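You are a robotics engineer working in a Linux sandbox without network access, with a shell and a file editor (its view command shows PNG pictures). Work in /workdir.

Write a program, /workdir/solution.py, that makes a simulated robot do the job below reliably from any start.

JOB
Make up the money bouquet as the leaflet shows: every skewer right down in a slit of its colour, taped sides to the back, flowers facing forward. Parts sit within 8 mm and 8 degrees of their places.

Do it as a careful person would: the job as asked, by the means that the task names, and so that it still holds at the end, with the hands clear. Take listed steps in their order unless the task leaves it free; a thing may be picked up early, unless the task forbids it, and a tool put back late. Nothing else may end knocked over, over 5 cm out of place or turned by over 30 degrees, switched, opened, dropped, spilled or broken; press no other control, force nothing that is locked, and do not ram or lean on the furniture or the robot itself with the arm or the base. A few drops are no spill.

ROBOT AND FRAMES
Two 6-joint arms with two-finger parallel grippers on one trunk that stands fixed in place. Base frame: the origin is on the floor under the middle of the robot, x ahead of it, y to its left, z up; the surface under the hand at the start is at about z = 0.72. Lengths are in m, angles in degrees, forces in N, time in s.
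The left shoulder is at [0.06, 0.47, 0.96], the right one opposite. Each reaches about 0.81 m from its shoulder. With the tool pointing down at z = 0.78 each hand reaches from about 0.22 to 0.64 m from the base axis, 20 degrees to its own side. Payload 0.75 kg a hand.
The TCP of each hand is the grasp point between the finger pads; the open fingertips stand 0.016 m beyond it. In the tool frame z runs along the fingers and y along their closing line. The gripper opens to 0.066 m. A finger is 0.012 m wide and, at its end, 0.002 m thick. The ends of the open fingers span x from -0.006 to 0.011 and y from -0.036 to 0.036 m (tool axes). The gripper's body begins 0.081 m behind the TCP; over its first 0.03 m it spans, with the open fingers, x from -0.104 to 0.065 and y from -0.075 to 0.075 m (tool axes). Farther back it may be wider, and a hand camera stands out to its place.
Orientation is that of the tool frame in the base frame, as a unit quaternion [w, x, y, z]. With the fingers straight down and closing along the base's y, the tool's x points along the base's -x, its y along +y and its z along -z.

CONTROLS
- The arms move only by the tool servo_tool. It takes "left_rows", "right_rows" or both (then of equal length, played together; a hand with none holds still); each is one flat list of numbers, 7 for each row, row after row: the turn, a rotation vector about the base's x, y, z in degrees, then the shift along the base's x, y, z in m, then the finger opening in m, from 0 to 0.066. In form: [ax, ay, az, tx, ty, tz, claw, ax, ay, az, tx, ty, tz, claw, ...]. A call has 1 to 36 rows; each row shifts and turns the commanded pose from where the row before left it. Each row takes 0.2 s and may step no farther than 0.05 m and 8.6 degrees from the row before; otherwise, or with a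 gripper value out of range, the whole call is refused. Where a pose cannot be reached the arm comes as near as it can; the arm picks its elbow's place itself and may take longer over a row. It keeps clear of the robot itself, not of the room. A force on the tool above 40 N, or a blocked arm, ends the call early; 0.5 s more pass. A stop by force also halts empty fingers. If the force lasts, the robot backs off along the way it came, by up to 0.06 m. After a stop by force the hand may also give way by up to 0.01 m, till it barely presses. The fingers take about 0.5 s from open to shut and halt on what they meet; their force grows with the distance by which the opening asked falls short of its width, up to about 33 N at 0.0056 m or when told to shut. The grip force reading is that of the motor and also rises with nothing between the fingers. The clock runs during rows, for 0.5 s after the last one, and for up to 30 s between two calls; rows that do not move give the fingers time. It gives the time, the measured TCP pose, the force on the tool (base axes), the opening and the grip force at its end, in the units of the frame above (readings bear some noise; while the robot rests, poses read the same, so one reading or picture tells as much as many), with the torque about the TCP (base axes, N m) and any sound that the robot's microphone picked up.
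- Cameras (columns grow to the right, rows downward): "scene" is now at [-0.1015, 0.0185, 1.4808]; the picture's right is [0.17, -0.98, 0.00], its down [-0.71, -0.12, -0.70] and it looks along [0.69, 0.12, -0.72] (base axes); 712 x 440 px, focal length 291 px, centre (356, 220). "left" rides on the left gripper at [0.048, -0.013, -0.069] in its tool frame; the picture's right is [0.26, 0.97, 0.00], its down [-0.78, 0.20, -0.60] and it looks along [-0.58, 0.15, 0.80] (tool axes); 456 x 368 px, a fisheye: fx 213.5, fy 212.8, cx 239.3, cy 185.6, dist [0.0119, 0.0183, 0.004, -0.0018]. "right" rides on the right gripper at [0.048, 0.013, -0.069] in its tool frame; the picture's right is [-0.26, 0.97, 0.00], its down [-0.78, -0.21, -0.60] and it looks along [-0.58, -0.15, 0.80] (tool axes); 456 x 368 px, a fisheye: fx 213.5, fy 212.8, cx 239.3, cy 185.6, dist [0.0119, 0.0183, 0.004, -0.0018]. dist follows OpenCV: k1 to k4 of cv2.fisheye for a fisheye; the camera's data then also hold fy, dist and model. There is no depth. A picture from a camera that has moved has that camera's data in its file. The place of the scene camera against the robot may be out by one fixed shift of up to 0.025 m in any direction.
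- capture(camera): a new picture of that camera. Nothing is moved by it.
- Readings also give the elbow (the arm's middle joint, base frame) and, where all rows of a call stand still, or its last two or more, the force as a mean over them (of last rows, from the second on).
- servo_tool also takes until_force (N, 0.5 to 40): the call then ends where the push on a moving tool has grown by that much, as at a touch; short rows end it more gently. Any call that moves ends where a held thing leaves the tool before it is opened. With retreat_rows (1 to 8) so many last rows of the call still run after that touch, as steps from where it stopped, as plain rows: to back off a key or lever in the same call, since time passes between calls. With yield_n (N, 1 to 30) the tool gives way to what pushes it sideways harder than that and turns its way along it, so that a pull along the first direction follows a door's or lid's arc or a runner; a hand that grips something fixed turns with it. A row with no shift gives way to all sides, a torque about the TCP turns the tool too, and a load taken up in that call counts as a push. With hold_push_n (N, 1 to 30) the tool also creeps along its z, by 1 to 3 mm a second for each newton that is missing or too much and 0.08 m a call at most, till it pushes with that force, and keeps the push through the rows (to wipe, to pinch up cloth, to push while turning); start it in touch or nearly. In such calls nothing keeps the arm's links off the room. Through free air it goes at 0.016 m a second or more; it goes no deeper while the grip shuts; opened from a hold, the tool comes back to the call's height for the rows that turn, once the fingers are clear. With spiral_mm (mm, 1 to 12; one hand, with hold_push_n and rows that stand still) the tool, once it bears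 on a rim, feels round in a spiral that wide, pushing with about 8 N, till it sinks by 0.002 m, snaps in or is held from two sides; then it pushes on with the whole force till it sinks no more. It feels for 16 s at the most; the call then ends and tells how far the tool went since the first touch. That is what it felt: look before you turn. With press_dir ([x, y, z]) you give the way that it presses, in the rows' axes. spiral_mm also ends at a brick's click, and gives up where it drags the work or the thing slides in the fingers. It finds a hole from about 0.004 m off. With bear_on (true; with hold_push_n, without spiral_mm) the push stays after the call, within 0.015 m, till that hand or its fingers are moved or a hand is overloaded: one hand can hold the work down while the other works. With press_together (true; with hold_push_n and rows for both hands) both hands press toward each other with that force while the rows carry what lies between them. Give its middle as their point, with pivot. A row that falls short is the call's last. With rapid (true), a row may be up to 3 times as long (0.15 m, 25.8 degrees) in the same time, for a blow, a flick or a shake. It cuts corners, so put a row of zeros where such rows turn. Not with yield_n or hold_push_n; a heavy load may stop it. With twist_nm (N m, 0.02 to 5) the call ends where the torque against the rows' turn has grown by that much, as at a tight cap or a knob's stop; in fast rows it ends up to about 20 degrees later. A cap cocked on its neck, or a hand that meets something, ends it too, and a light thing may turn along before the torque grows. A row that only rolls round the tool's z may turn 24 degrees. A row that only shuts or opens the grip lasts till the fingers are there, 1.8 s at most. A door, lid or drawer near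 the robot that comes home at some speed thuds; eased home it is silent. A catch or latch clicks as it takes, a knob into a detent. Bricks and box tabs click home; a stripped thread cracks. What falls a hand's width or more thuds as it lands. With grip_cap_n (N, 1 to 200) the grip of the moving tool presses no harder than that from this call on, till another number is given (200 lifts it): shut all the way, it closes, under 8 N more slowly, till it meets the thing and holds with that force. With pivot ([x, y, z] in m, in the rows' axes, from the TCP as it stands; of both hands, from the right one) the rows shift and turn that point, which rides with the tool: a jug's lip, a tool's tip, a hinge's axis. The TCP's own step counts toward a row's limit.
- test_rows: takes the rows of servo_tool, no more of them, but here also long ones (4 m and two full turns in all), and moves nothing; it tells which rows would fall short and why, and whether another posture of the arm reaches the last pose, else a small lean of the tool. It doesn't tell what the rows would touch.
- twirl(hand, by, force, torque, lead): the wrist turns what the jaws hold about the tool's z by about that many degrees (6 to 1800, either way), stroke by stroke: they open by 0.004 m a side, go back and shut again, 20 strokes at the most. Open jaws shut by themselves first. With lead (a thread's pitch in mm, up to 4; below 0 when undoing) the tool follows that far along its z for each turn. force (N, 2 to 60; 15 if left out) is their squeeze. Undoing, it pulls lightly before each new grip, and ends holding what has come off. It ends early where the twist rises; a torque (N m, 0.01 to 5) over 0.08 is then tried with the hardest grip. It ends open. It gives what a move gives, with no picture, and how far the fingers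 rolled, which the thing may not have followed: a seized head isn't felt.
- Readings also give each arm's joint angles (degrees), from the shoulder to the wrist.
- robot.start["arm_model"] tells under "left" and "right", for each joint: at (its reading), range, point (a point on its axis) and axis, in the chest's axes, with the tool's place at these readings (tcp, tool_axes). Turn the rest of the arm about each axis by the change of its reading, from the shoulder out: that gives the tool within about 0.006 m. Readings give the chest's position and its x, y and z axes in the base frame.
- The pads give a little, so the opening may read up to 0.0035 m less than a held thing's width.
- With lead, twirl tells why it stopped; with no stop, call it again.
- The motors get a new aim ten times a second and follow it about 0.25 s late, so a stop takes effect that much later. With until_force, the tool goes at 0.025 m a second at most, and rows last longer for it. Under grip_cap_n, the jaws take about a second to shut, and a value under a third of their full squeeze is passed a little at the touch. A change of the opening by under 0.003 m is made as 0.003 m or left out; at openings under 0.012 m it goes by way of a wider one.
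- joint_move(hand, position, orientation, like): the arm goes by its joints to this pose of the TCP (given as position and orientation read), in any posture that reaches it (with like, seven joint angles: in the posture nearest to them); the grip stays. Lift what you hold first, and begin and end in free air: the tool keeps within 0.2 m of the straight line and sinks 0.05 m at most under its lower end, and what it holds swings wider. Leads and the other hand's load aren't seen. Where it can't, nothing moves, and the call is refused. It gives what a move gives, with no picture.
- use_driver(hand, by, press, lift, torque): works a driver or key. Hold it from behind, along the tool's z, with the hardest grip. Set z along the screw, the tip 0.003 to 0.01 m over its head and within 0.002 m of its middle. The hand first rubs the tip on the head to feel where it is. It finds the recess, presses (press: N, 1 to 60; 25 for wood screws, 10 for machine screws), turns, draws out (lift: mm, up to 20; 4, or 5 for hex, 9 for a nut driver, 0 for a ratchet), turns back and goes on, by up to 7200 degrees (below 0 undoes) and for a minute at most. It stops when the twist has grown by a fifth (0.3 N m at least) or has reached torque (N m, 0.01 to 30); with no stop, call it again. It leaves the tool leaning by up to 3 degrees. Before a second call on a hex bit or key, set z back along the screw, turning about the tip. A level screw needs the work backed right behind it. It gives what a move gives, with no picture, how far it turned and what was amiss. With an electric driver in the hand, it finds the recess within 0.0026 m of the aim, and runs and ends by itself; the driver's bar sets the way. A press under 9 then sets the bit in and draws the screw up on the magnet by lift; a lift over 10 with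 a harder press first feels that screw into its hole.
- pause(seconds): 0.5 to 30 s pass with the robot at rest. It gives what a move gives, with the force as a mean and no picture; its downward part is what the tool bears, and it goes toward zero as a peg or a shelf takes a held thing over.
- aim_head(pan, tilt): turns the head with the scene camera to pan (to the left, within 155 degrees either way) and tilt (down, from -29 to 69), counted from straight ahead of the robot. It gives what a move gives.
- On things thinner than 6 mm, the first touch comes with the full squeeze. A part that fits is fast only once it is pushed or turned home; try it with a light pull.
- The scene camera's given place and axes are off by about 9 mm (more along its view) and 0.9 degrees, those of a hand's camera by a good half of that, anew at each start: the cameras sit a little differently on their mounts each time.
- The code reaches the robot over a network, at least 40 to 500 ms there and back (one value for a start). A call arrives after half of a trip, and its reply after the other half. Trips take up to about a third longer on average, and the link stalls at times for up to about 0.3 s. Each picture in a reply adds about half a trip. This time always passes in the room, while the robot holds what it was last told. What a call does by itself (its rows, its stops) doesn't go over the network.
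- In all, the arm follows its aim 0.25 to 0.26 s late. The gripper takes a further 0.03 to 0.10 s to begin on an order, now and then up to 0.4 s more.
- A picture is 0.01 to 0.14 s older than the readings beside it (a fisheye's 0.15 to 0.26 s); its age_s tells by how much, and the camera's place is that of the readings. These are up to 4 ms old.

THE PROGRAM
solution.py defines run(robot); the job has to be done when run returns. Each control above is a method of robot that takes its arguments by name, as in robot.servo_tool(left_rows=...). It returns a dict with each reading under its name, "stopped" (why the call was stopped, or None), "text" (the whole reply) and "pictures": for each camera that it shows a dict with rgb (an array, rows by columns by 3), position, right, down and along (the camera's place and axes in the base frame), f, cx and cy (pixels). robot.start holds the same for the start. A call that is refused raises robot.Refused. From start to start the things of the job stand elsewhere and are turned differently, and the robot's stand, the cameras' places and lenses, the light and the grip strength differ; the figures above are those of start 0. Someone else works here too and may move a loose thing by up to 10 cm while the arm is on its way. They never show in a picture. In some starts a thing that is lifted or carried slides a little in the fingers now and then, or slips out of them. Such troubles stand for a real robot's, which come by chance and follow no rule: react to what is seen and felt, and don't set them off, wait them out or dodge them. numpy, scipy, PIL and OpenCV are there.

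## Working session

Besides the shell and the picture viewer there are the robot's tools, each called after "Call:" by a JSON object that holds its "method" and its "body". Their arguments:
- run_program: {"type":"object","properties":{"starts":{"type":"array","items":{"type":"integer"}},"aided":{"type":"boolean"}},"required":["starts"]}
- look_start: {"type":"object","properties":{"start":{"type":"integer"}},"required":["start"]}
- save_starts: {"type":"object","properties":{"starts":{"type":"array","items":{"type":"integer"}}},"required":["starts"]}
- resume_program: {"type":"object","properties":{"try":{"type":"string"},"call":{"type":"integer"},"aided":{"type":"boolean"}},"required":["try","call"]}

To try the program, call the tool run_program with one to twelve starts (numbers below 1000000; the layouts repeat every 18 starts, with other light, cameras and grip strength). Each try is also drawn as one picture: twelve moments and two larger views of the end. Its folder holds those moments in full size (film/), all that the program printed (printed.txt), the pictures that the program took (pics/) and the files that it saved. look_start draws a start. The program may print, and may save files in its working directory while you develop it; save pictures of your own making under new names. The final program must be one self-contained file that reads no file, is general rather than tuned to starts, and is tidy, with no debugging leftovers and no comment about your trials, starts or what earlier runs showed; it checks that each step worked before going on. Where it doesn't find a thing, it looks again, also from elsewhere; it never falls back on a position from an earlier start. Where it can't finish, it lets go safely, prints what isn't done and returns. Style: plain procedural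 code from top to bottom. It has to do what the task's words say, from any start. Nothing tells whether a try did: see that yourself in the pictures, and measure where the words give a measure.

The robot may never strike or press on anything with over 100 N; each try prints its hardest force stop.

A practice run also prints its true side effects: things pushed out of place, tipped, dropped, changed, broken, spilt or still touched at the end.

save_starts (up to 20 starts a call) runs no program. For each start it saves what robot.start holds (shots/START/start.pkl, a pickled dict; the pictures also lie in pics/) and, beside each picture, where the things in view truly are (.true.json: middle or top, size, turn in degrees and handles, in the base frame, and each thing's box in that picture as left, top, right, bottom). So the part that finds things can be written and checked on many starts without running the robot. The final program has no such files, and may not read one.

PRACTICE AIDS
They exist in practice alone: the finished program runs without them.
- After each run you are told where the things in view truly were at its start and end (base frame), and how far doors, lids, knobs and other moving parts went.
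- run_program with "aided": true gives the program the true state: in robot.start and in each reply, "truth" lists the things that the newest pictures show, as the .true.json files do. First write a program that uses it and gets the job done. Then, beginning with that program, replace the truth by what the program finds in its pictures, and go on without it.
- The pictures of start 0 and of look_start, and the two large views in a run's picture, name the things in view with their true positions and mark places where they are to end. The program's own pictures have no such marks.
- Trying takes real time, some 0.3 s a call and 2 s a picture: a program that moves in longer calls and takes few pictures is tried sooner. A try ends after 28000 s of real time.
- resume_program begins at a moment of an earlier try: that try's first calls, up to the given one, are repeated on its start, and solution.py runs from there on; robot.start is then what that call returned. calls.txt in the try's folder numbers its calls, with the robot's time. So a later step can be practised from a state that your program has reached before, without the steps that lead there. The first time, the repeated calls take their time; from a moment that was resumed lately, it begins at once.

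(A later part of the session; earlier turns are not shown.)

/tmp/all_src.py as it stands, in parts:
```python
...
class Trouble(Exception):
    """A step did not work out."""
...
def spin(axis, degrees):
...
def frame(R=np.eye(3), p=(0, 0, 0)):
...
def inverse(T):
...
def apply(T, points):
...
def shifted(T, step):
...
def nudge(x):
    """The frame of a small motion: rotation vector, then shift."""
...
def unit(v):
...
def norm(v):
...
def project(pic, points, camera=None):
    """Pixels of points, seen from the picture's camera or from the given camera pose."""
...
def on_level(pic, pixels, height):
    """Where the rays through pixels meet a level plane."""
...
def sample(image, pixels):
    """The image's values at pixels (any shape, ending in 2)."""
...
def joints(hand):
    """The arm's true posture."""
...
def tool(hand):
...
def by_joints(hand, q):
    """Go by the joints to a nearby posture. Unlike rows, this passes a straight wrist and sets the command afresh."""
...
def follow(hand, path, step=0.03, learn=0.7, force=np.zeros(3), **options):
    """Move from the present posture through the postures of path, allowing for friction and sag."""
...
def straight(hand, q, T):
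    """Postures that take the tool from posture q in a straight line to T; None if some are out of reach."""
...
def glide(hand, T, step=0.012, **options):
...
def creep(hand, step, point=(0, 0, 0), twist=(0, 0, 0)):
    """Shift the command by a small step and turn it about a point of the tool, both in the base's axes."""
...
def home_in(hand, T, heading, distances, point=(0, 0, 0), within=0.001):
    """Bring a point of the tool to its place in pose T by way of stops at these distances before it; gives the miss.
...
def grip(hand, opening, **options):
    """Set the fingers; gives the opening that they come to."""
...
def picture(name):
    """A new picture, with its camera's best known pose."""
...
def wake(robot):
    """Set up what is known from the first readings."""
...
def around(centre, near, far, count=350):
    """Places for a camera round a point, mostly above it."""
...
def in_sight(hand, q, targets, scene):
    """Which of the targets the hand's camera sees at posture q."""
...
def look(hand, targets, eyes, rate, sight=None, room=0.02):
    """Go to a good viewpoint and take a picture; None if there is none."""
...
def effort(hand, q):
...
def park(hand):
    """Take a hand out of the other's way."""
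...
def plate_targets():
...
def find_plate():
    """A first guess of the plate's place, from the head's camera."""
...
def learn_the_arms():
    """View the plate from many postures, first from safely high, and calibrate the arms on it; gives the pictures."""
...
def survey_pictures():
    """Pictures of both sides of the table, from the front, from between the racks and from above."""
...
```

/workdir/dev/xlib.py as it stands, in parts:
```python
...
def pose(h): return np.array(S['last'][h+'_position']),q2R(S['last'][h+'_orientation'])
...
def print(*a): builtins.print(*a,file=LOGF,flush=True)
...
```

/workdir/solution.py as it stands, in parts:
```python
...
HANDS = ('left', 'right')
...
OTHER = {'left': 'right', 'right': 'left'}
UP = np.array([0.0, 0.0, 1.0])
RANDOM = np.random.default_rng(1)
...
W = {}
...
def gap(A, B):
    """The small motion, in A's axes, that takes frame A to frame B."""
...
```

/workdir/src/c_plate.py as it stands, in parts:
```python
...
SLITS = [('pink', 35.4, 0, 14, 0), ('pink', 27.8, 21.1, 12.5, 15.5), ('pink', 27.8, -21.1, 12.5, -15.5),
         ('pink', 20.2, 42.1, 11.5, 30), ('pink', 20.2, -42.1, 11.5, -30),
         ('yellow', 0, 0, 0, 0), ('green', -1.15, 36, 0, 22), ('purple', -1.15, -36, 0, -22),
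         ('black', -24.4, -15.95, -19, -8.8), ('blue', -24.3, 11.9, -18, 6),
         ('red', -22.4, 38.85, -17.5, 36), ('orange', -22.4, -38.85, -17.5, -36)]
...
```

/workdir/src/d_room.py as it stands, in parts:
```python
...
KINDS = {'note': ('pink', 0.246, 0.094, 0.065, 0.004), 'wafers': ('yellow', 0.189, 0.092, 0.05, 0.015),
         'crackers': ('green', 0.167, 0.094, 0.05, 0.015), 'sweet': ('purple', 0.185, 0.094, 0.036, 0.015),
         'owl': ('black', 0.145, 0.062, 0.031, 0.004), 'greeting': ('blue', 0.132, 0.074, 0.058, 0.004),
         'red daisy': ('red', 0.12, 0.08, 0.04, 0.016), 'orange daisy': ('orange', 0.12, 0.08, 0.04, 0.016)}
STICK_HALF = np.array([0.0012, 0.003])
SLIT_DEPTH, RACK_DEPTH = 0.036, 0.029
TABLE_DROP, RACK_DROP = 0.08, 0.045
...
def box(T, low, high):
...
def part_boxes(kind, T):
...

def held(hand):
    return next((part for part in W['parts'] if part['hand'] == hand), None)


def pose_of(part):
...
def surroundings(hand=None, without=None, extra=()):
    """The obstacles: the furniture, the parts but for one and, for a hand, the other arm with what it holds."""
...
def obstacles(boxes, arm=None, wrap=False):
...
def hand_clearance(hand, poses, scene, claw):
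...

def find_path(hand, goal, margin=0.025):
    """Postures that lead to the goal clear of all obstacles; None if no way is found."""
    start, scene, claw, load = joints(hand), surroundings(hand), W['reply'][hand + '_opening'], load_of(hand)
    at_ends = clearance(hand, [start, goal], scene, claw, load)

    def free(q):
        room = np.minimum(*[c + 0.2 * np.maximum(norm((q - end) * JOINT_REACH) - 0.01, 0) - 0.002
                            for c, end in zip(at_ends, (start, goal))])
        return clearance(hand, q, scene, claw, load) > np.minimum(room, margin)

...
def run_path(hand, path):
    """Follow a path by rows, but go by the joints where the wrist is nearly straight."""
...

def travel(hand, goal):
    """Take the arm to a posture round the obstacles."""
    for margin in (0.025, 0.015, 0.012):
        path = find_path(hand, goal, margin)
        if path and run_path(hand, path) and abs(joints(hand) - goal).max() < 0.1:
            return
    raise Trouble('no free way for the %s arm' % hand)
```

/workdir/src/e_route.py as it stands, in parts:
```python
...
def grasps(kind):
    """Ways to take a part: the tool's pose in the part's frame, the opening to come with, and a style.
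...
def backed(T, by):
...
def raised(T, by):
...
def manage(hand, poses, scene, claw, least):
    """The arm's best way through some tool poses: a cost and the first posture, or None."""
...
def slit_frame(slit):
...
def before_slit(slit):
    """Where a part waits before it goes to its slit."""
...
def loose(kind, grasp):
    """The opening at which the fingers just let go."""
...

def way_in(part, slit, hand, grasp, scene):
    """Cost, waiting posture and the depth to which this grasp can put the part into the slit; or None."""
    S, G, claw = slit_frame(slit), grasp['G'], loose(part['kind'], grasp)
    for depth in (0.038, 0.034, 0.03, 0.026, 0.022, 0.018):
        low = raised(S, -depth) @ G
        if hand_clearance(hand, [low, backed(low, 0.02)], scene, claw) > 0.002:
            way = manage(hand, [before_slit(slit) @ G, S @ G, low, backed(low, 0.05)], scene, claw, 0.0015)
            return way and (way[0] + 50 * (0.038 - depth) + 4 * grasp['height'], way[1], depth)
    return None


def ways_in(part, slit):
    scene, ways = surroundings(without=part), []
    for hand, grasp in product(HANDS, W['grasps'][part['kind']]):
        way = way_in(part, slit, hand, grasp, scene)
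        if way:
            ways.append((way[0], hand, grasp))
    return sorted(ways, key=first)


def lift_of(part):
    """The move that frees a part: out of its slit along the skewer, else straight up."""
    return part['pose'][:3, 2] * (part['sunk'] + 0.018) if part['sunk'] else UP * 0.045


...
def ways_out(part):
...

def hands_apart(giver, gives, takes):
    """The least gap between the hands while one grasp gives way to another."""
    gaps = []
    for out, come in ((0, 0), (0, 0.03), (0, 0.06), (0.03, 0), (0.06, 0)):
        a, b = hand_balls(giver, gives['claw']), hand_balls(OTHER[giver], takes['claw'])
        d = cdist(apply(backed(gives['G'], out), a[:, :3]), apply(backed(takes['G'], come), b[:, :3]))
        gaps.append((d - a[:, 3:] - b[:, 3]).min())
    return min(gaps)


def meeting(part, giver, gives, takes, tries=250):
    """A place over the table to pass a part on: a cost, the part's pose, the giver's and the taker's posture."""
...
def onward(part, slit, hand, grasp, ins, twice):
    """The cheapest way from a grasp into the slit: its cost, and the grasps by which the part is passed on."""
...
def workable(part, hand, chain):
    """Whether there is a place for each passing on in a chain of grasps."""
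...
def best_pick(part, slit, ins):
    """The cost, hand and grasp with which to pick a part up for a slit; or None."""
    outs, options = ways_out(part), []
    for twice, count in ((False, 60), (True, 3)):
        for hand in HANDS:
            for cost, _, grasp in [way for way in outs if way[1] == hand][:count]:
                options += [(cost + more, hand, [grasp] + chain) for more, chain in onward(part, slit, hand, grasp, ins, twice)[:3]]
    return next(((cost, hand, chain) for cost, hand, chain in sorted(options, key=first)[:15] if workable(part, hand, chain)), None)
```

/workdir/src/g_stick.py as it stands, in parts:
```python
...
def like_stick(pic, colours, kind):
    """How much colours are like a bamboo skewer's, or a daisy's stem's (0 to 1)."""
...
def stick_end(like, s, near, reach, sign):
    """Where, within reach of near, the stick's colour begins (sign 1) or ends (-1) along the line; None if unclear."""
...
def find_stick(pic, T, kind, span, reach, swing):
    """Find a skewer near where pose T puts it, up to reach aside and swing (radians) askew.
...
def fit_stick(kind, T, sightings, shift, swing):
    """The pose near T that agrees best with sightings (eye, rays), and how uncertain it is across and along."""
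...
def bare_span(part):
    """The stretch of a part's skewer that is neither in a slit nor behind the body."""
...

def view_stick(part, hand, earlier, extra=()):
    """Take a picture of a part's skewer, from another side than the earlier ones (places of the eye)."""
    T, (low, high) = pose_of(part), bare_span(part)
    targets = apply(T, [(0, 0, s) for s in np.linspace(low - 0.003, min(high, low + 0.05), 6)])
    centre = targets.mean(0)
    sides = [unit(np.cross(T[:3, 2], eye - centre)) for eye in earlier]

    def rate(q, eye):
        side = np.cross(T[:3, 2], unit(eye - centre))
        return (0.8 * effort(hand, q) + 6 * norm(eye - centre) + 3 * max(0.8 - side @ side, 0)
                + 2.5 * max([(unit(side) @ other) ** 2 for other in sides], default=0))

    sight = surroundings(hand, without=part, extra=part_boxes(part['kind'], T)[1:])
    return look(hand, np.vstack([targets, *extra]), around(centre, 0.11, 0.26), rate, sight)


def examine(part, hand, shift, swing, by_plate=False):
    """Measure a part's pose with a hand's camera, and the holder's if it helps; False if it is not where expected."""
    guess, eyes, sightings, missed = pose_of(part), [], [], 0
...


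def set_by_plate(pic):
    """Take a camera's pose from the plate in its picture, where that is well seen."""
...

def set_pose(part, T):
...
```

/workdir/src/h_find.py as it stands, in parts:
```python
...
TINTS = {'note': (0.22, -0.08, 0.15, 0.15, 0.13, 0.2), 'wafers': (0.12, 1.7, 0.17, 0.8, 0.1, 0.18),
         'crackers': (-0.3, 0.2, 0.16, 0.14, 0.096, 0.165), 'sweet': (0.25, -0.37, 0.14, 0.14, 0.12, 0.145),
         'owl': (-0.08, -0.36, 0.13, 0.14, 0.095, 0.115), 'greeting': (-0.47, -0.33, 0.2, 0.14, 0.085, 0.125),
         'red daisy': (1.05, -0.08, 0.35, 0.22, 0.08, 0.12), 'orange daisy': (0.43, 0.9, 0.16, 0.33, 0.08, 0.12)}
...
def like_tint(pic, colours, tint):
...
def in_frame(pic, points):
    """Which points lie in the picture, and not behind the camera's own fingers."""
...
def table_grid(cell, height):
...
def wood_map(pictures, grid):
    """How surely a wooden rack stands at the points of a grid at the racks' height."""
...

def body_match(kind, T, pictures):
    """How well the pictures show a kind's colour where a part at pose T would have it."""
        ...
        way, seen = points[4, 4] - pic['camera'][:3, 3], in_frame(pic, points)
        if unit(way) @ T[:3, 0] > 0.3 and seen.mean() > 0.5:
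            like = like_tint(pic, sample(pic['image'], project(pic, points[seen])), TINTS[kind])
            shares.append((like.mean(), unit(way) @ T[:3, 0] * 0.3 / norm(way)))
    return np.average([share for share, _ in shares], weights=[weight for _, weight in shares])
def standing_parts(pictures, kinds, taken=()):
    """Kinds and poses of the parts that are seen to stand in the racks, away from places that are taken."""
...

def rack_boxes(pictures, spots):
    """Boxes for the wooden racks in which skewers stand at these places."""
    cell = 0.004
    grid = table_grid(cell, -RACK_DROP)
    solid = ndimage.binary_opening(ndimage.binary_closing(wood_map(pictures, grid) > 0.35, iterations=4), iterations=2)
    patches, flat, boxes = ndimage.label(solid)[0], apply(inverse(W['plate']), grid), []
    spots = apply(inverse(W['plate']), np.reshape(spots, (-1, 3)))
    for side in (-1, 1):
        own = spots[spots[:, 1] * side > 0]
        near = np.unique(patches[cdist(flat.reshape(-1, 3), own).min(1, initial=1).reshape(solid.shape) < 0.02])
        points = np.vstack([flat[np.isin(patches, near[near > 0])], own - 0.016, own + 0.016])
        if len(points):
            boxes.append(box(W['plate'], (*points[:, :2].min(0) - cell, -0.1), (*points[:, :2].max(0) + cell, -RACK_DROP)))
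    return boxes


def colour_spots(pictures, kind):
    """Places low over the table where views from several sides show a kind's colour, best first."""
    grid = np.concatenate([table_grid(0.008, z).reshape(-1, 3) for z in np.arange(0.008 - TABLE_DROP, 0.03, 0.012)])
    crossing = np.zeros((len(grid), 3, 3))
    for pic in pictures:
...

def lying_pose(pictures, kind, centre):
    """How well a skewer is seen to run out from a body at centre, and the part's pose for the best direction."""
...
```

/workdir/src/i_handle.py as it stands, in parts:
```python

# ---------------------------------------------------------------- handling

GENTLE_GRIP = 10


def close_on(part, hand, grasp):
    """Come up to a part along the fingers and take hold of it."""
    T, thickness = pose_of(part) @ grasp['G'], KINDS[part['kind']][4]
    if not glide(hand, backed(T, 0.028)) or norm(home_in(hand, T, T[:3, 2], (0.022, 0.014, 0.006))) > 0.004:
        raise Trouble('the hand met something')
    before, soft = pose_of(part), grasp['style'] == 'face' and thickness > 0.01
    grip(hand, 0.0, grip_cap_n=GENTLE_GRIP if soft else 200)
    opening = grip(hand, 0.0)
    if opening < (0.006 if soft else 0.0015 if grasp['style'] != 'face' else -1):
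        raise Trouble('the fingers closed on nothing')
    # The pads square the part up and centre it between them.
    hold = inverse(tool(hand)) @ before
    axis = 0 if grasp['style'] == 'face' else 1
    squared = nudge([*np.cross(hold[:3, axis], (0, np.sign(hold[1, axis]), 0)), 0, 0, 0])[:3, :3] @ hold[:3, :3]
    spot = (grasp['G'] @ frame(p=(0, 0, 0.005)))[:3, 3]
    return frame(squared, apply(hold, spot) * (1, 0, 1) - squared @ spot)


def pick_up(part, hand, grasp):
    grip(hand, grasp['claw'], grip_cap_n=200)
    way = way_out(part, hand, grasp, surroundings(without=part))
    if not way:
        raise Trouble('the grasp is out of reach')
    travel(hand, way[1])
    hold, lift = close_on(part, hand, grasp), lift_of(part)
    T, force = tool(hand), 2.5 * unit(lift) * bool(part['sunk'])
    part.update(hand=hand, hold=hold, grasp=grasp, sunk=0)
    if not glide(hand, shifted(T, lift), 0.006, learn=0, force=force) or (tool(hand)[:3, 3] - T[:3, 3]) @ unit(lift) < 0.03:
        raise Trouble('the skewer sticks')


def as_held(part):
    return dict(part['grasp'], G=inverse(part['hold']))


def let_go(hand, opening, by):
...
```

View /workdir/pics/z.png

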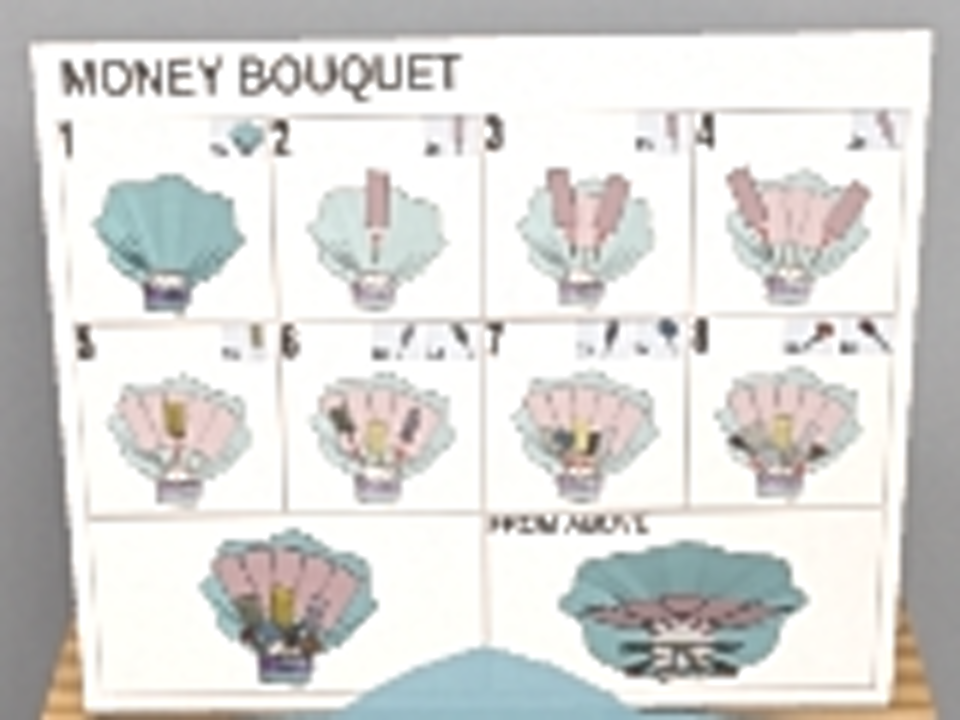

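```bash
cd /workdir && df -h . | tail -1 && git init -q 2>/dev/null; cp -r src /tmp/src_bak1; python3 - <<'E'
def sub(f,a,b,n=1):
    s=open(f).read(); assert s.count(a)>=1,(f,a); open(f,'w').write(s.replace(a,b) if n==0 else s.replace(a,b,n))
def cut(f,a,b,new):
    s=open(f).read(); i=s.index(a); j=s.index(b,i) if b else len(s); open(f,'w').write(s[:i]+new+s[j:])
sub('src/d_room.py','SLIT_DEPTH, RACK_DEPTH = 0.036, 0.029','SLIT_DEPTH, RACK_DEPTH = 0.033, 0.029')
sub('src/d_room.py','''def find_path(hand, goal, margin=0.025):
    """Postures that lead to the goal clear of all obstacles; None if no way is found."""''','''def find_path(hand, goal, margin, slope):
    """Postures that lead to the goal, gaining a margin from all obstacles at this slope; None if no way is found."""''')
sub('src/d_room.py','c + 0.2 * np.maximum','c + slope * np.maximum')
cut('src/d_room.py','def travel',None,'''def travel(hand, goal):
    """Take the arm to a posture round the obstacles."""
    for margin, slope in ((0.032, 0.35), (0.025, 0.2), (0.015, 0.2), (0.012, 0.1))[0 if held(hand) else 1:]:
        path = find_path(hand, goal, margin, slope)
        if path and run_path(hand, path) and abs(joints(hand) - goal).max() < 0.1:
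            return
    raise Trouble('no free way for the %s arm' % hand)
''')
cut('src/e_route.py','def way_in','def ways_in','''def way_in(part, slit, hand, grasp, scene):
    """Cost, waiting posture and the depth to which this grasp can put the part into the slit; or None."""
    S, G, claw = slit_frame(slit), grasp['G'], loose(part['kind'], grasp)
    room = -0.001 if grasp.get('real') else 0.002
    for depth in (0.035, 0.031, 0.027, 0.023, 0.019):
        low = raised(S, -depth) @ G
        if hand_clearance(hand, [low, backed(low, 0.02)], scene, claw) > room:
            way = manage(hand, [before_slit(slit) @ G, S @ G, low, backed(low, 0.05)], scene, claw, room - 0.0005)
            return way and (way[0] + 50 * (0.035 - depth) + 7 * grasp['height'], way[1], depth)
    return None


''')
cut('src/e_route.py','def lift_of','def hands_apart','''def first_move(part):
    """The move once a part is taken: down its own slit, out of the rack along the skewer, else straight up."""
    if part['slit'] is not None:
        return part['pose'][:3, 2] * (part['sunk'] - SLIT_DEPTH - 0.002)
    return part['pose'][:3, 2] * (part['sunk'] + 0.018) if part['sunk'] else UP * 0.045


def way_to(part, hand, grasp, scene):
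    """Cost and first posture of coming up to a standing or lying part by a grasp; or None."""
    T = part['pose'] @ grasp['G']
    if hand_clearance(hand, [T, backed(T, 0.025)], scene, grasp['claw']) < 0.001:
        return None
    return manage(hand, [backed(T, 0.055), backed(T, 0.025), T, shifted(T, first_move(part))], scene, grasp['claw'], 0.001)


def ways_to(part):
    scene, ways = surroundings(without=part), []
    for hand, grasp in product(HANDS, W['grasps'][part['kind']]):
        way = way_to(part, hand, grasp, scene)
        if way:
            ways.append((way[0] + 0.5 * sum(gap_between(grasp, tried) < 0.02 for tried in part['tried']), hand, grasp))
    return sorted(ways, key=first)


def gap_between(a, b):
    return norm(gap(a['G'], b['G']) * np.repeat([0.04, 1], 3))


''')
sub('src/e_route.py','outs, options = ways_out(part), []','outs, options = ways_to(part), []')
sub('src/d_room.py','''def held(hand):''','''def add_part(kind, pose, sunk):
    W['parts'].append({'kind': kind, 'pose': pose, 'sunk': sunk, 'hand': None, 'slit': None, 'tried': []})


def forget(part):
    W['parts'] = [other for other in W['parts'] if other is not part]


def held(hand):''')
# ---- measuring
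cut('src/g_stick.py','def examine','def set_by_plate','''def in_view(part, hand):
    """Whether a hand's camera, as it stands, has a good view of a part's skewer."""
    targets = stick_targets(part)
    sight = surroundings(hand, without=part, extra=part_boxes(part['kind'], pose_of(part))[1:])
    return norm(targets[0] - tool(hand)[:3, 3]) < 0.22 and in_sight(hand, joints(hand), targets, sight).mean() > 0.6


def examine(part, hand, shift, swing, by_plate=False):
    """Measure a part's pose with a hand's camera, and the holder's if it helps; False if it is not where expected."""
    guess, eyes, sightings, missed = pose_of(part), [], [], 0
    at_rest = [h for h in (part['hand'], hand) if h and (h != hand or in_view(part, hand))]
    for name in at_rest + [None] * 5:
        pic = picture(name) if name else view_stick(part, hand, eyes, [plate_targets()[1::2]] if by_plate else ())
        if pic is None:
            return False
        if by_plate and pic['name'] == hand:
            set_by_plate(pic)
        ways = find_stick(pic, guess, part['kind'], bare_span(part), 3 * shift, 3 * swing)
        if ways or pic['name'] == hand:
            eyes.append(pic['camera'][:3, 3])
        if not ways:
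            missed += pic['name'] == hand
            if missed > 2:
                return False
            continue
        sightings.append((pic['camera'][:3, 3], ways))
        T, across, along = fit_stick(part['kind'], guess, sightings, shift, swing)
        if across < 0.001 and (along < 0.0015 or part['sunk']):
            set_pose(part, T)
            return True
    return False


def glance(part, hand, by_plate=False, on_plate=False):
    """Correct a part's pose by one picture from where a hand stands; False if the skewer is not where expected."""
    pic, T = picture(hand), pose_of(part)
    if by_plate and not set_by_plate(pic):
        return False
    ways = find_stick(pic, T, part['kind'], bare_span(part), 0.009 if on_plate else 0.006, 0.1 if on_plate else 0.06)
    if ways:
        T = fit_stick(part['kind'], T, [(pic['camera'][:3, 3], ways)], 0.003 if on_plate else 0.0015, 0.025)[0]
        if on_plate and len(ways) == 3:
            T = shifted(T, np.clip(on_level(pic, project(pic, T[:3, 3]), W['plate'][2, 3]) - T[:3, 3], -0.004, 0.004))
        set_pose(part, T)
    return bool(ways)


def seen_depth(part, hand):
    """How deep a part stands in its slit, by where its body begins as seen from the front; None if not seen."""
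    kind, T, S = part['kind'], part['pose'], slit_frame(part['slit'])
    body = KINDS[kind][2]
    targets = apply(T, [(-KINDS[kind][4] * (s > 0), 0, body + s) for s in (-0.018, -0.012, -0.006, 0.004, 0.012)])

    def rate(q, eye):
        way = unit(eye - targets[2]) @ T[:3, :3]
        return 0.8 * effort(hand, q) + 6 * norm(eye - targets[2]) + 3 * (1 + way[0]) + 4 * way[2] ** 2

    eyes = targets[2] + unit(RANDOM.normal(size=(350, 3)) * 0.4 - T[:3, 0]) * RANDOM.uniform(0.12, 0.24, (350, 1))
    pic = look(hand, np.vstack([targets, targets, plate_targets()[1::2]]), eyes, rate, surroundings(hand, without=part))
    if pic is None:
        return None
    set_by_plate(pic)
    ways = find_stick(pic, T, kind, bare_span(part), 0.005, 0.12)
    if not ways:
        return None
    T = fit_stick(kind, T, [(pic['camera'][:3, 3], ways)], 0.003, 0.05)[0]
    s = np.arange(body - 0.035, body + 0.065, 0.0006)
    if 'daisy' in kind:
        head = apply(T, np.stack(np.broadcast_arrays(-0.006, np.linspace(-0.016, 0.016, 9), s[:, None]), -1))
        like = like_tint(pic, sample(pic['image'], project(pic, head)), TINTS[kind]).mean(1)
        begin = s[ndimage.uniform_filter1d(like, 60).argmax()] - 0.02 if like.max() > 0.15 else None
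    else:
        line = apply(T, np.stack(np.broadcast_arrays(-STICK_HALF[0], np.array([-0.001, 0, 0.001]), s[:, None]), -1))
        begin = stick_end(like_stick(pic, sample(pic['image'], project(pic, line)), kind).mean(1), s, body, 0.018, -1)
    if begin is None:
        return None
    part['pose'] = raised(T, begin - body)
    return -apply(inverse(S), part['pose'][:3, 3])[2]


''')
sub('src/g_stick.py','''def view_stick(part, hand, earlier, extra=()):
    """Take a picture of a part's skewer, from another side than the earlier ones (places of the eye)."""
    T, (low, high) = pose_of(part), bare_span(part)
    targets = apply(T, [(0, 0, s) for s in np.linspace(low - 0.003, min(high, low + 0.05), 6)])
''','''def stick_targets(part):
    low, high = bare_span(part)
    return apply(pose_of(part), [(0, 0, s) for s in np.linspace(low - 0.003, min(high, low + 0.05), 6)])


def view_stick(part, hand, earlier, extra=()):
    """Take a picture of a part's skewer, from another side than the earlier ones (places of the eye)."""
    T, targets = pose_of(part), stick_targets(part)
''')
# ---- finding
cut('src/h_find.py','def rack_boxes','def colour_spots','''def rack_boxes(pictures, spots):
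    """Boxes for the wooden racks in which skewers stand at these places: each grows as long as it meets wood."""
    cell = 0.004
    grid = table_grid(cell, -RACK_DROP)
    wood, flat, boxes = wood_map(pictures, grid), apply(inverse(W['plate']), grid)[..., :2], []
    spots = apply(inverse(W['plate']), np.reshape(spots, (-1, 3)))[:, :2]
    for own in [spots[spots[:, 1] * side > 0] for side in (-1, 1)]:
        if len(own):
            ends = np.array([own.min(0) - 0.012, own.max(0) + 0.012])
            for _, end, axis in product(range(60), (0, 1), (0, 1)):
                strip, step = ends.copy(), (2 * end - 1) * cell
                strip[:, axis] = sorted((ends[end, axis], ends[end, axis] + step))
                inside = ((flat > strip[0]) & (flat <= strip[1])).all(-1)
                if inside.any() and wood[inside].mean() > 0.25:
                    ends[end, axis] += step
            boxes.append(box(W['plate'], (*ends[0] - 0.002, -0.1), (*ends[1] + 0.002, -RACK_DROP)))
    return boxes


''')
cut('src/h_find.py','def lying_pose',None,'''def stick_match(pictures, kind, poses):
    """How well the pictures show a bare skewer where each of some poses would have it."""
    line = poses[:, None, :3, 3] + poses[:, None, :3, 2] * np.linspace(0.004, KINDS[kind][2] - 0.01, 12)[:, None]
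    score, seen = 0, 0.5
    for pic in pictures:
        like = np.float32(like_stick(pic, pic['image'], kind))
        stripes = cv2.dilate(cv2.GaussianBlur(like, (0, 0), 1.5) - cv2.GaussianBlur(like, (0, 0), 9), np.ones((5, 5)))
        weight = in_frame(pic, line) * 0.3 / norm(line[:, -1].mean(0) - pic['camera'][:3, 3])
        score, seen = score + weight * np.clip(sample(stripes, project(pic, line)), 0, 0.3), seen + weight
    return (score / seen).mean(1)


def lying_pose(pictures, kind, centre):
    """How well a skewer is seen to run out from a body at centre, and the part's pose for the best direction."""
    reach, poses = np.mean(TINTS[kind][4:]), []
    for heading, pitch in product(range(0, 360, 3), range(-24, 25, 8)):
        T = frame(spin(2, heading) @ spin(1, pitch - 90), centre + UP * 0.005) @ frame(p=(0, 0, -reach))
        if T[2, 3] > W['plate'][2, 3] - TABLE_DROP - 0.008:
            poses.append(T)
    poses = np.array(poses)
    score = stick_match(pictures, kind, poses) * (1 - 0.3 * abs(poses[:, 2, 2]))
    return score.max(), poses[score.argmax()]


def loose_part(pictures, kind):
    """How surely a part of this kind is seen to lie somewhere, and its pose."""
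    options = [(0, None)]
    for spot, strength in colour_spots(pictures, kind):
        quality, T = lying_pose(pictures, kind, spot)
        options.append((min(strength / 0.6, 1) * quality, T))
    return max(options, key=first)


def hand_for(spot):
    return 'left' if apply(inverse(W['plate']), spot)[1] > 0 else 'right'


def views_of(spot, hand, count, near=0.16, far=0.3, spread=0.04, without=None):
    """Pictures of the surroundings of a spot from different sides."""
    pictures, targets = [], spot + spread * np.array([(0, 0, 0), (1, 0, 0), (-1, 0, 0), (0, 1, 0), (0, -1, 0)])
    for _ in range(count):
        earlier = [unit(pic['camera'][:3, 3] - spot) for pic in pictures]
        pic = look(hand, targets, around(spot, near, far),
                   lambda q, eye: (0.6 * effort(hand, q) + 4 * norm(eye - spot)
                                   + 4 * max([unit(eye - spot) @ way - 0.6 for way in earlier] + [0])),
                   surroundings(hand, without=without))
        pictures += [pic] if pic else []
    return pictures


def look_closer(kind, T):
    """Look at a lying part from near by; it is noted if it is really there."""
    spot = apply(T, (0, 0, 0.07))
    park(OTHER[hand_for(spot)])
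    quality, T = loose_part(views_of(spot + UP * 0.01, hand_for(spot), 3), kind)
    if quality > 0.1:
        add_part(kind, T, 0)
    return quality > 0.1


def missing_kinds():
    kinds = ['note'] * 4 + list(KINDS)
    for part in W['parts']:
        kinds.remove(part['kind'])
    return kinds


def note_standing(pictures):
    kinds = [kind for kind in missing_kinds() if 'daisy' not in kind]
    for kind, T in standing_parts(pictures, kinds, [part['pose'][:3, 3] for part in W['parts']]):
        add_part(kind, T, RACK_DEPTH)


NOOKS = [(-0.15, 0.1), (0.17, 0.17), (0.02, 0.15), (0.17, 0.29), (-0.1, 0.28), (0.03, 0.28)]


def search(kind, pictures):
    """Find a part of this kind: in the pictures given, else by looking into one nook of the table after another."""
    count, nooks = missing_kinds().count(kind), [(x, side * y, 0.02 - TABLE_DROP) for side in (-1, 1) for x, y in NOOKS]
    pictures, tried = list(pictures), []
    for nook in [None] + nooks:
        if nook:
            spot = apply(W['plate'], nook)
            park(OTHER[hand_for(spot)])
            pictures += views_of(spot, hand_for(spot), 2, 0.2, 0.35, 0.05)
        if pictures and 'daisy' not in kind:
            note_standing(pictures)
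        if missing_kinds().count(kind) < count:
            return
        quality, T = loose_part(pictures, kind) if pictures else (0, None)
        if quality > 0.06 and all(norm(apply(T, (0, 0, 0.1)) - spot) > 0.03 for spot in tried):
            tried.append(apply(T, (0, 0, 0.1)))
            if look_closer(kind, T):
                return
    raise Trouble('the %s is nowhere to be seen' % kind)


def survey(pictures):
    """Find the racks and all the parts."""
    pictures += survey_pictures()
    note_standing(pictures)
    beside = [box(W['plate'], (-0.25, 0.37, -0.1), (0.3, 1, 0.06))]
    W['racks'] = rack_boxes(pictures, [part['pose'][:3, 3] for part in W['parts']]) + beside
    for kind in missing_kinds():
        if kind in missing_kinds():
            search(kind, pictures)


def find_in_hand(part):
    """Look for a held part that may have swung or slid in the fingers; False if it is not there."""
    hand, pinch = part['hand'], frame(p=(0, 0, 0.005))
    pictures = [picture(hand)] + views_of(apply(tool(hand), pinch[:3, 3]), OTHER[hand], 3, 0.22, 0.34, 0.05, part)
    holds = [pinch @ frame(spin(1, angle)) @ inverse(pinch) @ raised(part['hold'], slide)
             for angle in range(-180, 180, 2) for slide in (0, -0.015, 0.015)]
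    poses = tool(hand) @ np.array(holds)
    score = stick_match(pictures, part['kind'], poses)
    best = max(np.argsort(-score)[:40], key=lambda i: score[i] * body_match(part['kind'], poses[i], pictures, True) ** 0.25)
    part['hold'] = holds[best]
    return score[best] > 0.04 and examine(part, OTHER[hand], 0.007, 0.05)
''')
sub('src/h_find.py','def body_match(kind, T, pictures):','def body_match(kind, T, pictures, either_side=False):')
sub('src/h_find.py','''        if unit(way) @ T[:3, 0] > 0.3 and seen.mean() > 0.5:''','''        facing = abs(unit(way) @ T[:3, 0]) if either_side else unit(way) @ T[:3, 0]
        if facing > 0.3 and seen.mean() > 0.5:''')
sub('src/h_find.py',"shares.append((like.mean(), unit(way) @ T[:3, 0] * 0.3 / norm(way)))","shares.append((like.mean(), facing * 0.3 / norm(way)))")
open('src/i_handle.py','w').write('''

# ---------------------------------------------------------------- handling

GENTLE_GRIP, LIGHT_GRIP = 8, 6


def close_on(part, hand, grasp, lightly=False):
    """Come up to a part along the fingers and take hold of it; gives the part's pose in the tool's frame."""
    T, thickness = pose_of(part) @ grasp['G'], KINDS[part['kind']][4]
    if not glide(hand, backed(T, 0.028)) or norm(home_in(hand, T, T[:3, 2], (0.022, 0.014, 0.006))) > 0.004:
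        raise Trouble('the hand met something')
    before, soft = pose_of(part), grasp['style'] == 'face' and thickness > 0.01
    grip(hand, 0.0, grip_cap_n=LIGHT_GRIP if lightly else GENTLE_GRIP if soft else 200)
    opening = grip(hand, 0.0)
    if opening < (0.003 if soft else 0.0015 if grasp['style'] != 'face' else -1):
        raise Trouble('the fingers closed on nothing')
    # The pads square the part up and centre it between them.
    hold = inverse(tool(hand)) @ before
    axis = 0 if grasp['style'] == 'face' else 1
    squared = nudge([*np.cross(hold[:3, axis], (0, np.sign(hold[1, axis]), 0)), 0, 0, 0])[:3, :3] @ hold[:3, :3]
    spot = (grasp['G'] @ frame(p=(0, 0, 0.005)))[:3, 3]
    return frame(squared, apply(hold, spot) * (1, 0, 1) - squared @ spot)


def let_go(hand, opening, by):
    """Open the fingers and draw them back."""
    grip(hand, opening, grip_cap_n=200)
    for share in (1, 0.5):
        path = straight(hand, joints(hand), backed(tool(hand), by * share))
        if path:
            follow(hand, path, 0.012, learn=0.3)
            return


def take(part, hand, grasp, lightly=False):
    """Take hold of a part that stands or lies."""
    part['tried'].append(grasp)
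    grip(hand, grasp['claw'], grip_cap_n=200)
    way = way_to(part, hand, grasp, surroundings(without=part))
    if not way:
        raise Trouble('the grasp is out of reach')
    travel(hand, way[1])
    if not part['sunk'] and in_view(part, hand) and not glance(part, hand):
        raise Trouble('it is no longer where it was')
    try:
        part.update(hold=close_on(part, hand, grasp, lightly), hand=hand, grasp=grasp)
    except Trouble:
        let_go(hand, grasp['claw'], 0.04)
        raise


def pick_up(part, hand, grasp):
    lift = first_move(part)
    take(part, hand, grasp)
    T = tool(hand)
    glide(hand, shifted(T, lift), 0.006, learn=0, force=2.5 * unit(lift) * bool(part['sunk']))
    if part['sunk'] and (tool(hand)[:3, 3] - T[:3, 3]) @ unit(lift) < part['sunk'] + 0.003:
        glide(hand, T, 0.006, learn=0)
        part['hand'] = None
        let_go(hand, grasp['claw'], 0.04)
        raise Trouble('the skewer sticks in the rack')
    part['sunk'] = 0


def as_held(part):
    return dict(part['grasp'], G=inverse(part['hold']), real=True)


def measure_held(part, by_plate=False):
    """Measure how a part sits in the hand; a part that is gone is forgotten."""
    hand = part['hand']
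    if examine(part, OTHER[hand], 0.005, 0.06, by_plate):
        return
    still_gripped = part['grasp']['style'] == 'face' or W['reply'][hand + '_opening'] > 0.0015
    if still_gripped and (find_in_hand(part) or find_in_hand(part)):
        raise Trouble('it has moved in the fingers')
    forget(part)
    raise Trouble('it is no longer in the hand')


def pass_on(part, takes):
    """Pass a part to the other hand, which is to take it by this grasp."""
    giver, taker = part['hand'], OTHER[part['hand']]
    place = meeting(part, giver, as_held(part), takes)
    if not place:
        raise Trouble('no place to pass it on')
    park(taker)
    travel(giver, place[2])
    grip(taker, takes['claw'], grip_cap_n=200)
    measure_held(part)
    T = pose_of(part) @ takes['G']
    way = manage(taker, [backed(T, 0.06), T], surroundings(without=part), takes['claw'], 0.01)
    if not way or hands_apart(giver, as_held(part), takes) < 0.002:
        raise Trouble('the grasp is out of reach')
    travel(taker, way[1])
    try:
        hold, opening = close_on(part, taker, takes), part['grasp']['claw']
    except Trouble:
        let_go(taker, takes['claw'], 0.06)
        raise
    part.update(hand=taker, hold=hold, grasp=takes)
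    let_go(giver, opening, 0.06)
    park(giver)


def tip_in(slit, part):
    """The skewer's point in the slit's frame."""
    return (inverse(slit_frame(slit)) @ pose_of(part))[:3, 3]


def over(part, slit, spot):
    """The tool's pose that holds a skewer parallel to a slit, with its point at this spot of the slit's frame."""
    return slit_frame(slit) @ frame(p=spot) @ inverse(part['hold'])


def enter(part, slit, aside):
    """Lower the point into the slit's mouth under a light push; False if it stays outside."""
    hand, S = part['hand'], slit_frame(slit)
    # A leaning slit's mouth is wider on the side that it leans to.
    aim = np.sin(np.radians(SLITS[slit][3:])) * (0.0025, 0.005) + aside
    glide(hand, over(part, slit, (*aim, 0.02)))
    home_in(hand, over(part, slit, (*aim, 0.007)), -S[:3, 2], (0.008,), part['hold'][:3, 3], 0.0015)
    glance(part, OTHER[hand], by_plate=True)
    home_in(hand, over(part, slit, (*aim, 0.004)), -S[:3, 2], (), part['hold'][:3, 3])
    tip = tip_in(slit, part)
    sent, stalled = tip[2], 0
    for _ in range(14):
        inside = tip[2] < -0.002
        miss = np.zeros(2) if inside or tip[2] - sent > 0.003 else aim - tip[:2]
        down = np.clip(sent - tip[2] + (0.011 if inside else 0.007), 0, 0.004 if inside else 0.003)
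        if (abs(miss) > (0.001, 0.0018)).any() and tip[2] > 0.0005 and stalled < 4:
            down, stalled = 0.0003, stalled + 1
        elif down < 0.0008:
            break
        creep(hand, S[:3, :3] @ (*0.6 * miss, -down))
        sent, tip = sent - down, tip_in(slit, part)
        if tip[2] < -0.009:
            break
    part['lag'] = tip[2] - sent
    return tip[2] < -0.006


def in_mouth(part, slit):
    """Whether a held skewer that seems to have sunk is seen to run into its slit."""
    part['sunk'] = -tip_in(slit, part)[2]
    seen = examine(part, OTHER[part['hand']], 0.003, 0.04, by_plate=True)
    T = inverse(slit_frame(slit)) @ pose_of(part)
    crossing_point = T[:2, 3] - T[:2, 2] * T[2, 3] / T[2, 2]
    if seen and (abs(crossing_point) < (0.0035, 0.005)).all():
        return True
    part['sunk'] = 0
    return False


def push(part, slit, depth, lag=0.0):
    """Push a held part down its slit, as far as depth or till it stops; then ease off and let go."""
    hand, S = part['hand'], slit_frame(slit)
    sent = tip_in(slit, part)[2] - lag
    for _ in range(16):
        tip = tip_in(slit, part)
        down = min(0.006, max(tip[2] + depth, 0), sent - tip[2] + 0.012)
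        if down < 0.001:
            break
        aside = apply(inverse(S), tool(hand)[:3, 3]) - inverse(part['hold'])[:3, 3]
        creep(hand, S[:3, :3] @ (*-0.6 * aside[:2], -down))
        sent -= down
    depth = -tip_in(slit, part)[2]
    creep(hand, S[:3, 2] * max(-depth - sent, 0))
    if depth < 0.012:
        raise Trouble('the skewer does not go down')
    depth = min(depth, SLIT_DEPTH)
    part.update(pose=raised(S, -depth), hand=None, sunk=depth, slit=slit, last_hand=hand)
    let_go(hand, loose(part['kind'], part['grasp']), 0.05)


ASIDE = np.array([(0, 0), (0, 0), (0, 0), (1.5, 0), (-1.5, 0), (0, 2), (0, -2), (0, 0)]) / 1000


def put_in(part, slit):
    hand = part['hand']
    way = way_in(part, slit, hand, as_held(part), surroundings(without=part))
    park(OTHER[hand])
    travel(hand, way[1])
    grip(OTHER[hand], 0.04, grip_cap_n=200)
    for attempt, aside in enumerate(ASIDE):
        if attempt % 2 == 0:
            measure_held(part, by_plate=True)
        way = way_in(part, slit, hand, as_held(part), surroundings(without=part))
        if not way:
            raise Trouble('the slit is out of reach')
        try:
            if not enter(part, slit, aside):
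                glance(part, OTHER[hand], by_plate=True, on_plate=True)
            elif in_mouth(part, slit):
                push(part, slit, way[2], part['lag'])
                return
        finally:
            if part['hand']:
                part['sunk'] = 0
                glide(hand, shifted(tool(hand), slit_frame(slit)[:3, 2] * max(0.025 - tip_in(slit, part)[2], 0)), learn=0)
    raise Trouble('the skewer does not find its slit')


def press_home(part):
    """Take a part that is not right down lightly, and push it on."""
    ways = ways_to(part)
    if not ways:
        raise Trouble('it cannot be reached to press it home')
    _, hand, grasp = min(ways, key=lambda way: way[0] + 7 * way[2]['height'])
    park(OTHER[hand])
    take(part, hand, grasp, lightly=True)
    push(part, part['slit'], SLIT_DEPTH + 0.003)
''')
open('src/j_job.py','w').write('''

# ---------------------------------------------------------------- the job

# The leaflet's steps; the slits of one step may be filled in any order.
STEPS = [(0,), (1, 2), (3, 4), (5,), (6, 7), (8, 9), (10, 11)]


def kind_for(slit):
    return next(kind for kind in KINDS if KINDS[kind][0] == SLITS[slit][0])


def part_for(slit):
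    """The part that is in a slit, else the one that is held for it, else the foremost free one of its colour."""
    parts = [part for part in W['parts'] if part['kind'] == kind_for(slit) and part['slit'] in (slit, None)]
    return min(parts, key=lambda part: (part['slit'] is None, not part['hand'], len(part['tried']) // 3, part['pose'][0, 3]),
               default=None)


def fetch(part, slit):
    """Measure a free part and pick it up in the way that suits its slit."""
    hand = hand_for(part['pose'][:3, 3])
    park(OTHER[hand])
    grip(hand, 0.04, grip_cap_n=200)
    if not examine(part, hand, *((0.004, 0.03) if part['sunk'] else (0.005, 0.08))):
        forget(part)
        raise Trouble('it is not where it was')
    pick = best_pick(part, slit, ways_in(part, slit))
    if not pick:
        part['tried'] += W['grasps'][part['kind']][:3]
        raise Trouble('there is no way to pick it up')
    park(OTHER[pick[1]])
    pick_up(part, pick[1], pick[2][0])


def carry_on(part, slit):
    """Put a held part into its slit, or pass it on if another grasp is better for that."""
    hand, grasp = part['hand'], as_held(part)
    options = onward(part, slit, hand, grasp, ways_in(part, slit), True)
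    chain = next((chain for _, chain in options[:12] if workable(part, hand, [grasp] + chain)), None)
    if chain is None:
        raise Trouble('there is no way into the slit')
    if chain:
        pass_on(part, chain[0])
    else:
        put_in(part, slit)


def is_home(part):
    """Whether a part is seen to be right down in its slit."""
    hand = part['last_hand']
    park(OTHER[hand])
    grip(hand, 0.04, grip_cap_n=200)
    for _ in range(3):
        depth = seen_depth(part, hand)
        if depth is not None:
            part['sunk'] = depth
            return depth > SLIT_DEPTH - 0.003
    forget(part)
    raise Trouble('it is not seen in its slit')


def fill(slit):
    """Get a part of the slit's colour right down into it; False if that does not work out."""
    troubles = 0
    for _ in range(30):
        part = part_for(slit)
        try:
            if part is None:
                search(kind_for(slit), [])
            elif part['hand']:
                carry_on(part, slit)
            elif part['slit'] is None:
                fetch(part, slit)
            elif is_home(part):
                return True
            else:
                press_home(part)
        except Trouble as trouble:
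            print('%s slit: %s' % (SLITS[slit][0], trouble))
            troubles += 1
            if troubles > 7:
                break
    return False


def prepare():
    """Raise the hands, find the plate, calibrate the arms on it and find the parts."""
    for hand in HANDS:
        by_joints(hand, joints(hand))
        glide(hand, shifted(tool(hand), UP * 0.08), 0.025)
        grip(hand, 0.04)
    W['plate'] = find_plate()
    survey(learn_the_arms())


def run(robot):
    wake(robot)
    W['grasps'] = {kind: grasps(kind) for kind in KINDS}
    prepare()
    for step in STEPS:
        for slit in step:
            if not fill(slit):
                return
    for hand in HANDS:
        park(hand)
''')
E
python3 dev/sv.py 016_start0 016_start7
```

```text
/dev/vda        252G  1.7G   80G   3% /
016_start0 28 1.3s
   note 3 (0.68) gree 3 (0.64) swee 3 (0.63) note 2 (0.76) note 1 (0.65) note 1 (0.73) owl 3 (0.49) note 2 (0.65) wafe 2 (0.47) crac 4 (0.30)
   rack [-166. -326.] [ 118. -202.]
   rack [-166.  212.] [114. 304.]
016_start7 27 1.2s
   note 6 (0.69) note 6 (0.74) note 9 (0.72) note 5 (0.65) gree 5 (0.54) swee 3 (0.52) note 6 (0.53) owl 5 (0.37) wafe 3 (0.35) crac 4 (0.27)
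   rack [-170. -324.] [ 122. -206.]
   rack [-170.  210.] [114. 306.]
```

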